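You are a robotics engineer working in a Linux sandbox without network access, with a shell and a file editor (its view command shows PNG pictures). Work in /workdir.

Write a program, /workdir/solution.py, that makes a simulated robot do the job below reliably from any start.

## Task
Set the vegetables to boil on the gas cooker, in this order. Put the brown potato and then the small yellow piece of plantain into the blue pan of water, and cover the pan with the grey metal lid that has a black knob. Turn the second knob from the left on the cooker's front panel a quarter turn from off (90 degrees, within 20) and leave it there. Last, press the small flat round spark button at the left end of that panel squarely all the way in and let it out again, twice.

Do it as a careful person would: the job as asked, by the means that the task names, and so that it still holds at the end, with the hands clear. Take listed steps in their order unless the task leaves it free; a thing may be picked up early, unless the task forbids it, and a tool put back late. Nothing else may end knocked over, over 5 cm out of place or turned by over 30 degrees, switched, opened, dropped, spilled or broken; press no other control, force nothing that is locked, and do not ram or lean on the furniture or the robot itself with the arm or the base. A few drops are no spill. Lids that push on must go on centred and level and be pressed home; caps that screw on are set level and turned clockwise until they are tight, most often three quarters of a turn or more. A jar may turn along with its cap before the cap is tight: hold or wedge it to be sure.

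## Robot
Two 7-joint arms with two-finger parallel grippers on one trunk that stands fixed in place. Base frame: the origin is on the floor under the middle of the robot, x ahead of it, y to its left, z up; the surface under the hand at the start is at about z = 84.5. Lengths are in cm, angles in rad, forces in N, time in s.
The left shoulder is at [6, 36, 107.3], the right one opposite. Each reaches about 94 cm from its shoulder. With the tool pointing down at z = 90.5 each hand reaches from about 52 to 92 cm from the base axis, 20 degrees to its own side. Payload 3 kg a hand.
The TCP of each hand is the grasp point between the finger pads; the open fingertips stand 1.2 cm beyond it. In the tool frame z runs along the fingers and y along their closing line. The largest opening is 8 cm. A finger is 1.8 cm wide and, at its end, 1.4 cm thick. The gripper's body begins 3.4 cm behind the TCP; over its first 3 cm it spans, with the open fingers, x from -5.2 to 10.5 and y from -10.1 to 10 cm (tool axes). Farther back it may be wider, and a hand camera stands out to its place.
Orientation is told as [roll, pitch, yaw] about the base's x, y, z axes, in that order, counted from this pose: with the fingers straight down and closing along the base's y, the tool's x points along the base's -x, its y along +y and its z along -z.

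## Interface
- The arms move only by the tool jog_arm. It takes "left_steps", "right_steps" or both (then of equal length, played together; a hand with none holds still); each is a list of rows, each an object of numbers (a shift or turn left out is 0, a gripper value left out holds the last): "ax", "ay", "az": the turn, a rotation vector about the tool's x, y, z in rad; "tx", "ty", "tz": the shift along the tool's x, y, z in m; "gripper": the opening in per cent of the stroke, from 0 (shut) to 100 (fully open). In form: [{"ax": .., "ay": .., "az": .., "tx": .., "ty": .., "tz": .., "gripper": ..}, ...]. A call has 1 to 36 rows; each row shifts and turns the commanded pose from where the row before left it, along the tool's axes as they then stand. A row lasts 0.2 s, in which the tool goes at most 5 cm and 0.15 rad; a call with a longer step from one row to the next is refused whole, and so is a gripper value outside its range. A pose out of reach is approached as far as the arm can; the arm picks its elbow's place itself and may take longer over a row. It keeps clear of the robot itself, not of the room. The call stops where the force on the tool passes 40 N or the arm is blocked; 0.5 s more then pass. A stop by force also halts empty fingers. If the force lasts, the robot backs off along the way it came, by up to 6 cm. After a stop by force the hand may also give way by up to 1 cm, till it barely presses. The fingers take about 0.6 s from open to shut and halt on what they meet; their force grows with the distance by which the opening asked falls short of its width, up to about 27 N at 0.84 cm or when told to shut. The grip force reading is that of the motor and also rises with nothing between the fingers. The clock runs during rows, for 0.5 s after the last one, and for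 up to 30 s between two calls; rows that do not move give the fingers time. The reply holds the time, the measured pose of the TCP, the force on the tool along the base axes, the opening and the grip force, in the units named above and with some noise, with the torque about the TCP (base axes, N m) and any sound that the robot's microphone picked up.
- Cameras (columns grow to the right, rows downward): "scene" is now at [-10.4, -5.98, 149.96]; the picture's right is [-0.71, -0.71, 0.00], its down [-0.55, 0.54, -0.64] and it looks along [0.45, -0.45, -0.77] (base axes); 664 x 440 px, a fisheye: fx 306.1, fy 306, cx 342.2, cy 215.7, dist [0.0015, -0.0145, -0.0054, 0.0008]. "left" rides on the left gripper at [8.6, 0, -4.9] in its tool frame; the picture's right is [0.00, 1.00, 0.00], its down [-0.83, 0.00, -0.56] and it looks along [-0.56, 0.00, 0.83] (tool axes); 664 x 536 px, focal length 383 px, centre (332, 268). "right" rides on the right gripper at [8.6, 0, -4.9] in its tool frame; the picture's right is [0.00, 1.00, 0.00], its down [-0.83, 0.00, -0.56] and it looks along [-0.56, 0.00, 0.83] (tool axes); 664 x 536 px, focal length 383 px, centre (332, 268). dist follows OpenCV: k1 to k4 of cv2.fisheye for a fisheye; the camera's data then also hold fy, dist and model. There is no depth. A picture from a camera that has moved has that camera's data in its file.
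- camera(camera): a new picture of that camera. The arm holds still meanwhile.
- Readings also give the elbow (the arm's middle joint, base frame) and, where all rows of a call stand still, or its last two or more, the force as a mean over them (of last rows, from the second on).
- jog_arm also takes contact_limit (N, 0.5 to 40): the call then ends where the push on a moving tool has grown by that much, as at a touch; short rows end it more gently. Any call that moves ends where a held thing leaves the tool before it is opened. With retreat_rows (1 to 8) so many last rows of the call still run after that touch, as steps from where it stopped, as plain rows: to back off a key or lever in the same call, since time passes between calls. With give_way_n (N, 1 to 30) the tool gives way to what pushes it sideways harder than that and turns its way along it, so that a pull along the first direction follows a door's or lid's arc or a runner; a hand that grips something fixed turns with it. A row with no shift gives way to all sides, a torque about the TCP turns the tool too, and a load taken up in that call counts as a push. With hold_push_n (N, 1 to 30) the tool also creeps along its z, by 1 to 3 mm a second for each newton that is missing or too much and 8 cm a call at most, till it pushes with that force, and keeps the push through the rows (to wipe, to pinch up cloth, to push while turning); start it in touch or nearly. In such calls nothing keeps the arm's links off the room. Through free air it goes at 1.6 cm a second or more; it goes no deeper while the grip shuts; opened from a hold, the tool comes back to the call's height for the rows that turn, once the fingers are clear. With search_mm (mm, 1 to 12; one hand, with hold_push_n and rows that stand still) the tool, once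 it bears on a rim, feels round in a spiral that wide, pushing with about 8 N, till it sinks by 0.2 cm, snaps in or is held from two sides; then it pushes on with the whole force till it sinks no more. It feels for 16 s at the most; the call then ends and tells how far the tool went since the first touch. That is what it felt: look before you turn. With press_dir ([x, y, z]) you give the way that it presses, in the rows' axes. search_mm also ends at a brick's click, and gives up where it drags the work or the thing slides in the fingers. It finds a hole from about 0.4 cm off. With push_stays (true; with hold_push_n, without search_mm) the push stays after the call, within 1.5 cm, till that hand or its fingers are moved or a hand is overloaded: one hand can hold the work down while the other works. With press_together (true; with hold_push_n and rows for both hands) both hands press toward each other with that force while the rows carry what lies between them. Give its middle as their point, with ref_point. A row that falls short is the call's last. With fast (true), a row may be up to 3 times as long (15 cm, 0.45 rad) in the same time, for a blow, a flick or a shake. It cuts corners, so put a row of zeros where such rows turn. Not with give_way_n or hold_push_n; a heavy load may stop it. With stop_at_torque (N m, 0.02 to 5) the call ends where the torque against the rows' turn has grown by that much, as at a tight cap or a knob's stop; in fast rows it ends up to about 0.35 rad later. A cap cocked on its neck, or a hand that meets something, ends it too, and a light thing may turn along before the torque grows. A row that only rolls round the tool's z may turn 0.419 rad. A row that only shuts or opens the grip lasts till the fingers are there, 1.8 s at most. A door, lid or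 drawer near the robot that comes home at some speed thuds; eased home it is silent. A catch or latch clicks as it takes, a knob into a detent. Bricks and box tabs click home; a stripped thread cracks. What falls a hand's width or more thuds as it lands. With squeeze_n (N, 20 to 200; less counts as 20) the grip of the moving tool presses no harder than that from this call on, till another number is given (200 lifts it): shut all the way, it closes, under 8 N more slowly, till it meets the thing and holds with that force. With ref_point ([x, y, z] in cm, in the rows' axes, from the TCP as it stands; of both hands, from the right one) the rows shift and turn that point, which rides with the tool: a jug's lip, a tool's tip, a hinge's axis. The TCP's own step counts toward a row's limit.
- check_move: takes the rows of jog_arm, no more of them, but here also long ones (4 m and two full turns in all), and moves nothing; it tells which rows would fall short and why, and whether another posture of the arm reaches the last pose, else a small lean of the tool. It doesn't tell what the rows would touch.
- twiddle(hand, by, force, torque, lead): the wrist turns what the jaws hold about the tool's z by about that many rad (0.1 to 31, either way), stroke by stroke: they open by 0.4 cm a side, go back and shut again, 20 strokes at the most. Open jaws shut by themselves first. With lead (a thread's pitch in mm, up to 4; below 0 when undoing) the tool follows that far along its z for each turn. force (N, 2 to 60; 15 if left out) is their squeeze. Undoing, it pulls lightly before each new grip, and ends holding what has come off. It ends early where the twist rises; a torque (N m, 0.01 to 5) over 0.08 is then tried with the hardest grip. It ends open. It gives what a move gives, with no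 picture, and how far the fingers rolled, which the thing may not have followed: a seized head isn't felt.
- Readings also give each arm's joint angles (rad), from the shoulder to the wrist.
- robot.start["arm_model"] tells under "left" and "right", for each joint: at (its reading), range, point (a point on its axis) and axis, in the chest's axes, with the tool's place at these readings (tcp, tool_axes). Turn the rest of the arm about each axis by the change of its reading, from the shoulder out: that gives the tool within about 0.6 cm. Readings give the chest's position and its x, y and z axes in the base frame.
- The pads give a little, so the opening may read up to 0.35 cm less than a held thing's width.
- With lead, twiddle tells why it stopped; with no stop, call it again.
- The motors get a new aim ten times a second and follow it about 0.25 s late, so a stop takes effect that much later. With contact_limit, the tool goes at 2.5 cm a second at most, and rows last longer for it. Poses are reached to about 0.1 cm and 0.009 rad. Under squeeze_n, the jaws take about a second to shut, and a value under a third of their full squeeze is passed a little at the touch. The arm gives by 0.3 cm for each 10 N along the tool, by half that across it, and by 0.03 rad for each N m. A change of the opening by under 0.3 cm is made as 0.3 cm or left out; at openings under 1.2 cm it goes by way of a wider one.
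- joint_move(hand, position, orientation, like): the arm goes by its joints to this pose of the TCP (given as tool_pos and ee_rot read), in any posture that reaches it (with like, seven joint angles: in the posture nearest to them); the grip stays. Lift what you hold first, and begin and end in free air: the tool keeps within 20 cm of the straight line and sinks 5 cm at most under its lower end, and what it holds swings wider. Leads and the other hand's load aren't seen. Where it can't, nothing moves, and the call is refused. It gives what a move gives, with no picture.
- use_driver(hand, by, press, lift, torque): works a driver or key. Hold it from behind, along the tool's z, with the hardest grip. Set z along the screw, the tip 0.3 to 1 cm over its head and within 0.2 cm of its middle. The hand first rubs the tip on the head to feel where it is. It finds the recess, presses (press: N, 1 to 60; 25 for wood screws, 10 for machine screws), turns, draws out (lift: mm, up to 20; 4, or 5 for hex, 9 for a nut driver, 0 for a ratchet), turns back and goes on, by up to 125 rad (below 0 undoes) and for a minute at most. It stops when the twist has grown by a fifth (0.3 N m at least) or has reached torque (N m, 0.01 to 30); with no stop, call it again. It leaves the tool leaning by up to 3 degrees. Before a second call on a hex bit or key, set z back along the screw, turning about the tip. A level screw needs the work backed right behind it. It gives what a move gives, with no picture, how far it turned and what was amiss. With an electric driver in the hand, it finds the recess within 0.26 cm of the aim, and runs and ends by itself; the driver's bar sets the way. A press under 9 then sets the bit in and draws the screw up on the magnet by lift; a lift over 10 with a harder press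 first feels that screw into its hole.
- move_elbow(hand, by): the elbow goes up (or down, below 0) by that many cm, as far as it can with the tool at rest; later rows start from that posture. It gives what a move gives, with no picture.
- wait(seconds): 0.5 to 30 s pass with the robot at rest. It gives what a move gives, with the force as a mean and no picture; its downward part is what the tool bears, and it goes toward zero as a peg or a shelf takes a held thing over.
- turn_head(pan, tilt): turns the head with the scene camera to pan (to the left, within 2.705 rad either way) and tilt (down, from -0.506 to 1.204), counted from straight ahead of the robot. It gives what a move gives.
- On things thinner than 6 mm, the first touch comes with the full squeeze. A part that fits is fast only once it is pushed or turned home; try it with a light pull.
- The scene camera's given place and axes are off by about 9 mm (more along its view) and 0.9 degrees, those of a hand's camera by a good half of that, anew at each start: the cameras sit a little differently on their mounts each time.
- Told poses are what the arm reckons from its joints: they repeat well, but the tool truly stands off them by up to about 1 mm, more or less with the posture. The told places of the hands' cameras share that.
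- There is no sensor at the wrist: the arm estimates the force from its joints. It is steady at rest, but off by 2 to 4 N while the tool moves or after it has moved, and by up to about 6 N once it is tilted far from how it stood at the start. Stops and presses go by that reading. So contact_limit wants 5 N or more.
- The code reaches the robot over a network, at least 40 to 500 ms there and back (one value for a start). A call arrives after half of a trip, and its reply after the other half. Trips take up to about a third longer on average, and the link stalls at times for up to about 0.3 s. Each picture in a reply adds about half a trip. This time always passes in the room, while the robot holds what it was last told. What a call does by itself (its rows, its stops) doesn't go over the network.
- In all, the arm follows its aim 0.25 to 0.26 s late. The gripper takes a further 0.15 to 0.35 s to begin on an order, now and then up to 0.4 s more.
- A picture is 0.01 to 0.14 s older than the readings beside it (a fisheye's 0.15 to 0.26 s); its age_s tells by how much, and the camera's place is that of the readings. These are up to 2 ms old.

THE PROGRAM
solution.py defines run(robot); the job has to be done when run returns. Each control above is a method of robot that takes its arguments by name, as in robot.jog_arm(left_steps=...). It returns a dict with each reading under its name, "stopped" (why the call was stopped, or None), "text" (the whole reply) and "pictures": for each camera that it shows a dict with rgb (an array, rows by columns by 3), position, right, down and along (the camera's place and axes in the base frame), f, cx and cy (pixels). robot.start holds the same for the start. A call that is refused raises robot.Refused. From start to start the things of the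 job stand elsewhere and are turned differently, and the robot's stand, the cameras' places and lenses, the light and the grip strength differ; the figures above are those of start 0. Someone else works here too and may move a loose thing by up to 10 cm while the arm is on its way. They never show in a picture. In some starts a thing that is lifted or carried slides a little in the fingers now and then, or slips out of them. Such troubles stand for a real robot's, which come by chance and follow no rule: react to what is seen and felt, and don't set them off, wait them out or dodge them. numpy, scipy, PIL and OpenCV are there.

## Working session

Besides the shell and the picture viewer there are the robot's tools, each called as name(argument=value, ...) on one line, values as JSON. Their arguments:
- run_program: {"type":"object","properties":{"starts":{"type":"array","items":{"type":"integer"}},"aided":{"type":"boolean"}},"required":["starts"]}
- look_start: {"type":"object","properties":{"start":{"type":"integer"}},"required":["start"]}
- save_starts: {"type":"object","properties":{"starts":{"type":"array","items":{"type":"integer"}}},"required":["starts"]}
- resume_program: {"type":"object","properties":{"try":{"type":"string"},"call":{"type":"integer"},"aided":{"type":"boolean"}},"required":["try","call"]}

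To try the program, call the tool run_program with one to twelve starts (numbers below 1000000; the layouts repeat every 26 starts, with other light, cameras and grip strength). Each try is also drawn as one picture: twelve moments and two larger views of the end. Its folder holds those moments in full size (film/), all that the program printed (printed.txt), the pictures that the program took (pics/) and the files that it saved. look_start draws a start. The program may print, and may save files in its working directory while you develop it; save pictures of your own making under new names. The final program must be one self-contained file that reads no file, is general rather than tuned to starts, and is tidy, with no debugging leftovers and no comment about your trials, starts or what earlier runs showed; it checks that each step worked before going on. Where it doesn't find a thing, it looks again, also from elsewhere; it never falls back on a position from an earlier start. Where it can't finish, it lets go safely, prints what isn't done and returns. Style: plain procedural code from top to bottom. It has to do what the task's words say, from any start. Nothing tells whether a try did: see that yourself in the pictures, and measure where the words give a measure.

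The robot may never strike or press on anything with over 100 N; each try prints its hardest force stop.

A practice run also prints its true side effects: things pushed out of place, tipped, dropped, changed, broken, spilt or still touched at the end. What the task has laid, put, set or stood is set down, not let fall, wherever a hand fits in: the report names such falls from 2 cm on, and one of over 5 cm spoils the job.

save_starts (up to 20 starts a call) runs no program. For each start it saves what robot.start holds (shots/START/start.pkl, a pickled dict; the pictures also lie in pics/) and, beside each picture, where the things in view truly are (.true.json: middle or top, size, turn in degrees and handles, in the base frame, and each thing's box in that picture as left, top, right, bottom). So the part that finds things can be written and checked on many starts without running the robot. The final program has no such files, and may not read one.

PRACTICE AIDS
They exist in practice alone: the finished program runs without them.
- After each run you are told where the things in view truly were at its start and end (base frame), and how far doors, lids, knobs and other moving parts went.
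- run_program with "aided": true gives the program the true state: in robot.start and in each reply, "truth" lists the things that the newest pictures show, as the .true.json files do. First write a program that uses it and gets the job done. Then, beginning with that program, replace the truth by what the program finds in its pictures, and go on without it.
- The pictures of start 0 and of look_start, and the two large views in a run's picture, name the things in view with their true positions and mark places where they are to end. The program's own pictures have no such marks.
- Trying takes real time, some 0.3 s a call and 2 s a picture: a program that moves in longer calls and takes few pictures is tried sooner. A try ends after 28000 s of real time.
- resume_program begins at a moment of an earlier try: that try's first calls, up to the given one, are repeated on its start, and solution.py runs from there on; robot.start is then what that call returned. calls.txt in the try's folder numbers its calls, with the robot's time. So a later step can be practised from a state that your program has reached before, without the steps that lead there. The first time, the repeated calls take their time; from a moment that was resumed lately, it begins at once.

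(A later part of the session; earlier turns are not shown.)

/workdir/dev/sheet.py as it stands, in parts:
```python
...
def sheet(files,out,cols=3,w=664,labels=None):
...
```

View /workdir/view/c.png

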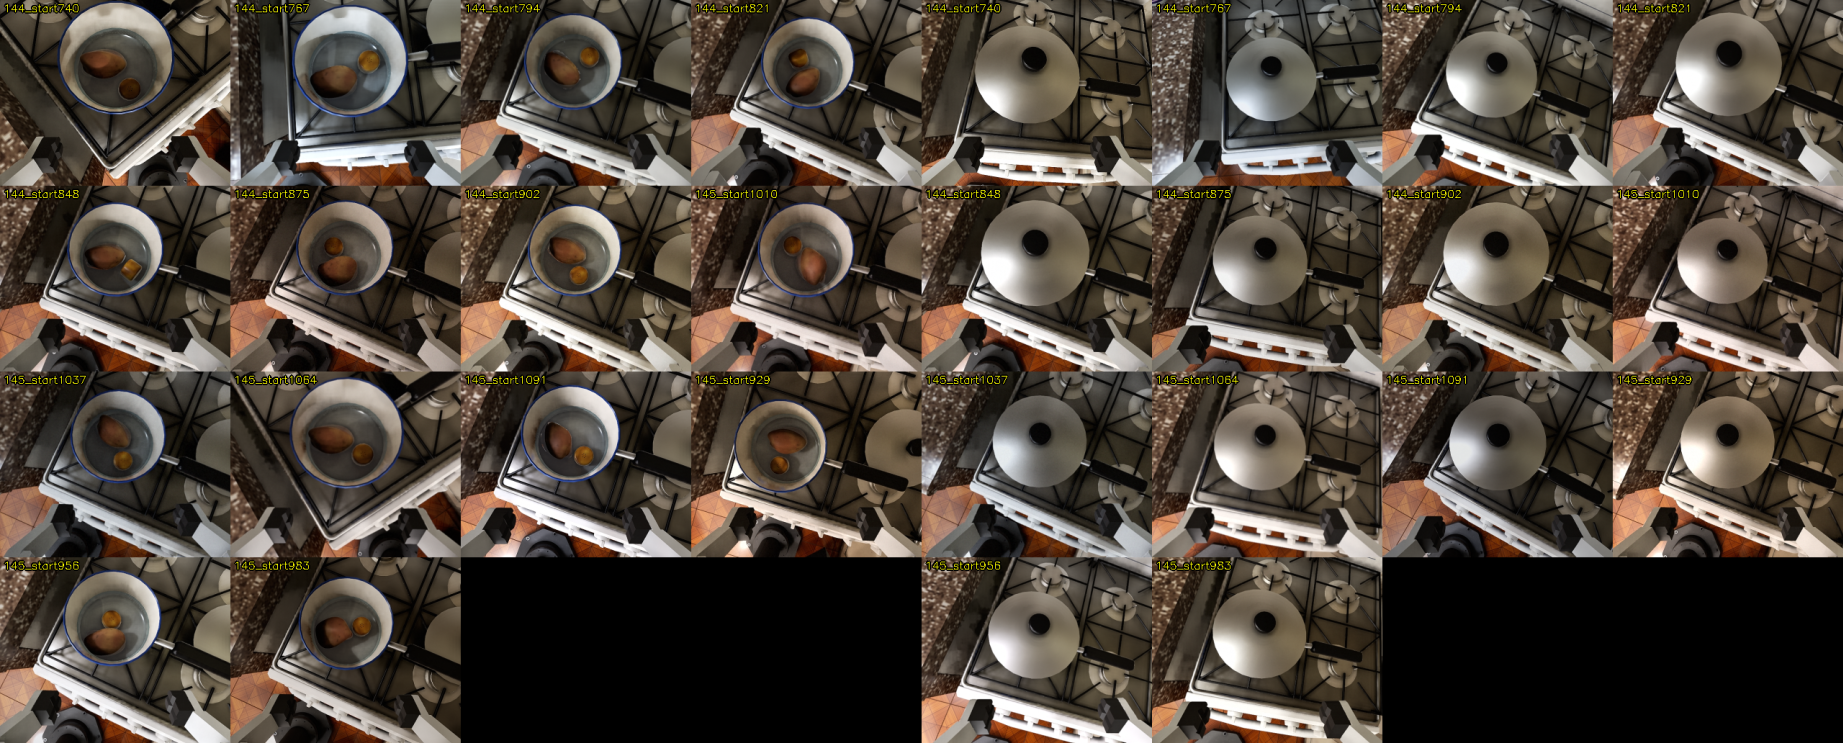

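```bash
cd /workdir/dev; cat > w15.py <<'P'
import glob, os, sys, cv2, sheet
A,T=[],[]
for r in sys.argv[1:]:
    F=[f for f in sorted(glob.glob(f'/workdir/runs/{r}/pics/*.png')) if 'scene' not in f and '/000_' not in f][:-2]
    F=F[:33]+[None]*(33-len(F[:33]))
    for f in F:
        A.append(cv2.imread(f) if f else 0*A[0]); T.append(r[-3:]+' '+os.path.basename(f)[:5] if f else '')
sheet.sheet(A,'/workdir/view/a.png',11,170,T)
P
python w15.py 143_start524 143_start632; cp /workdir/view/a.png /workdir/view/b.png; python w15.py 144_start767 144_start902
```

```text
(no output)
```

View /workdir/view/b.png

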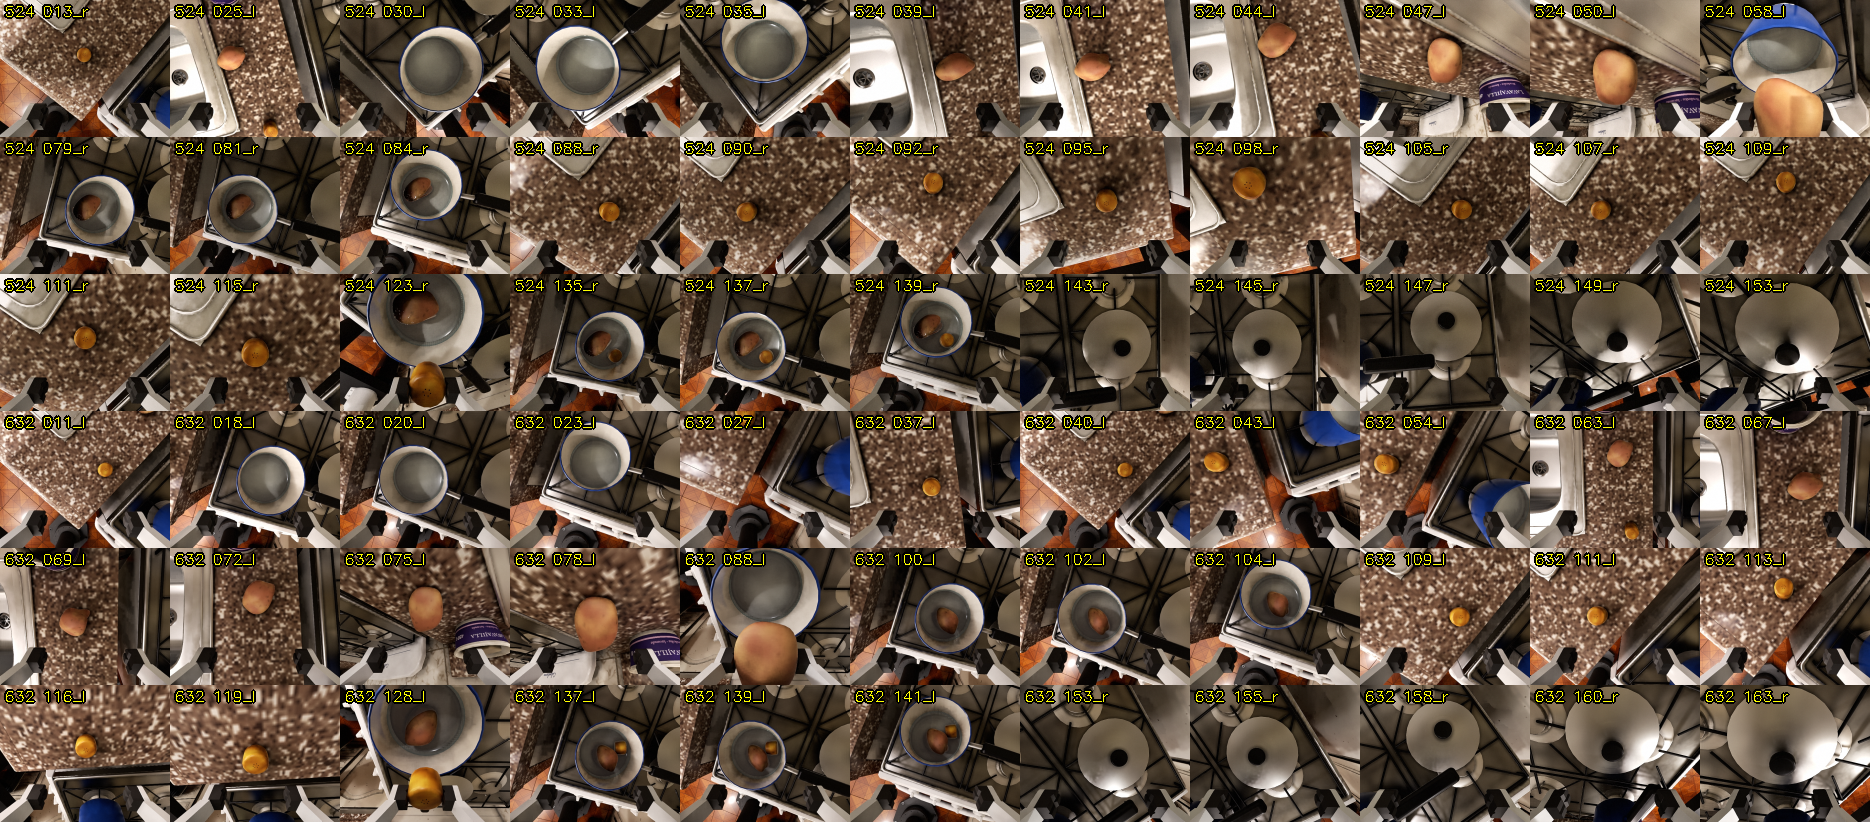

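View /workdir/view/a.png

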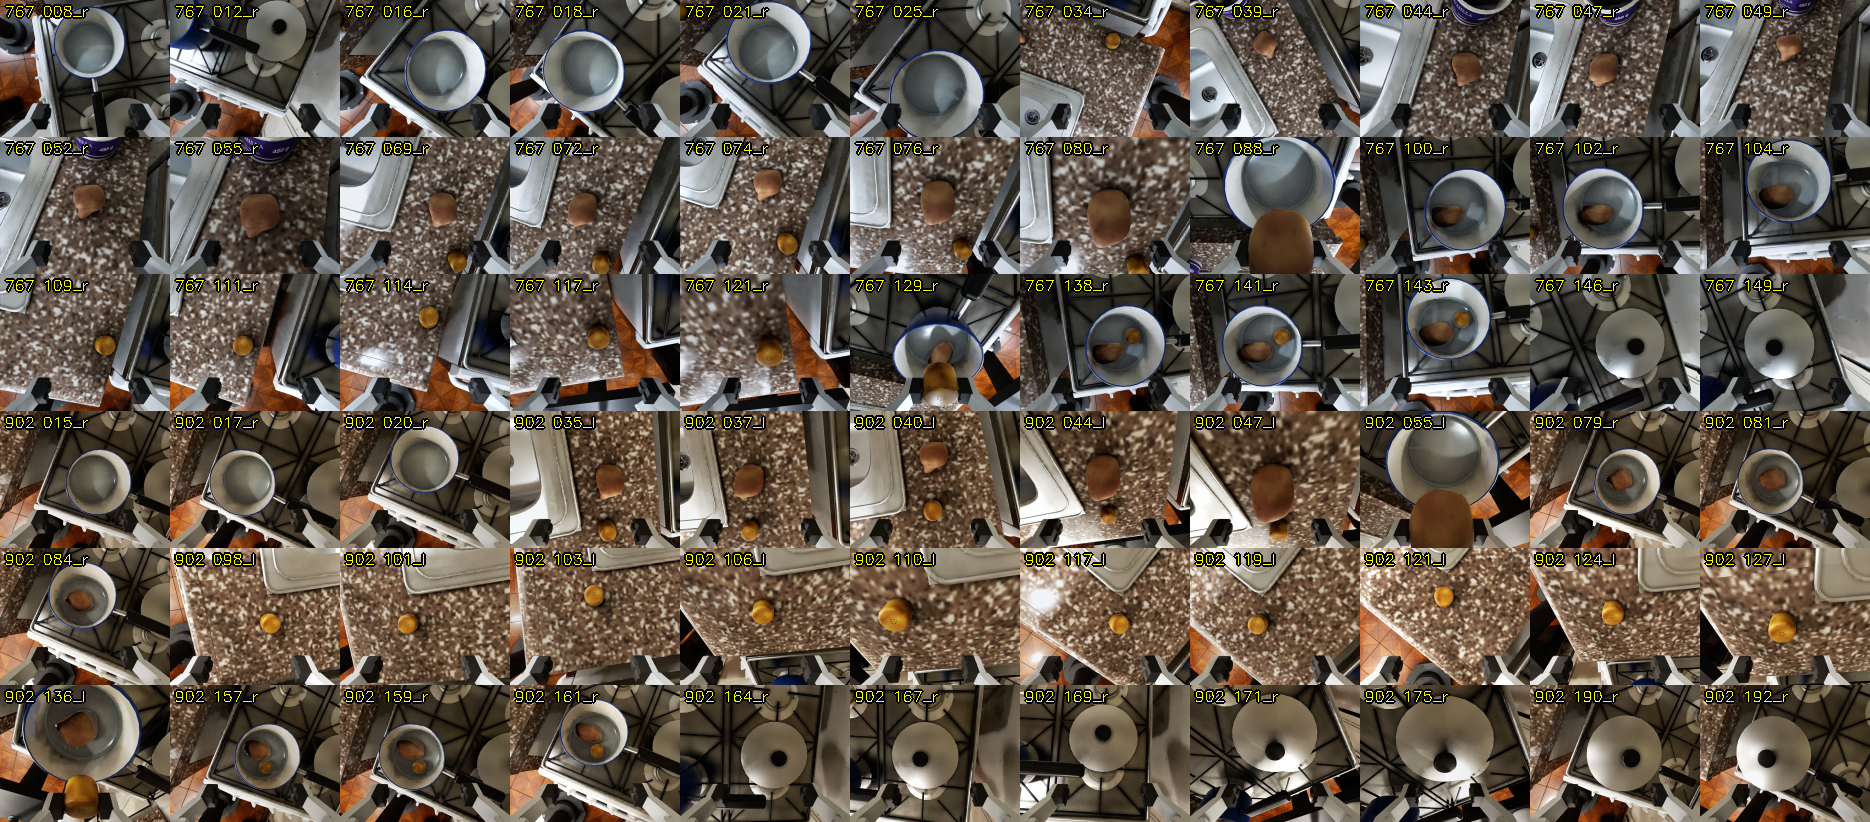

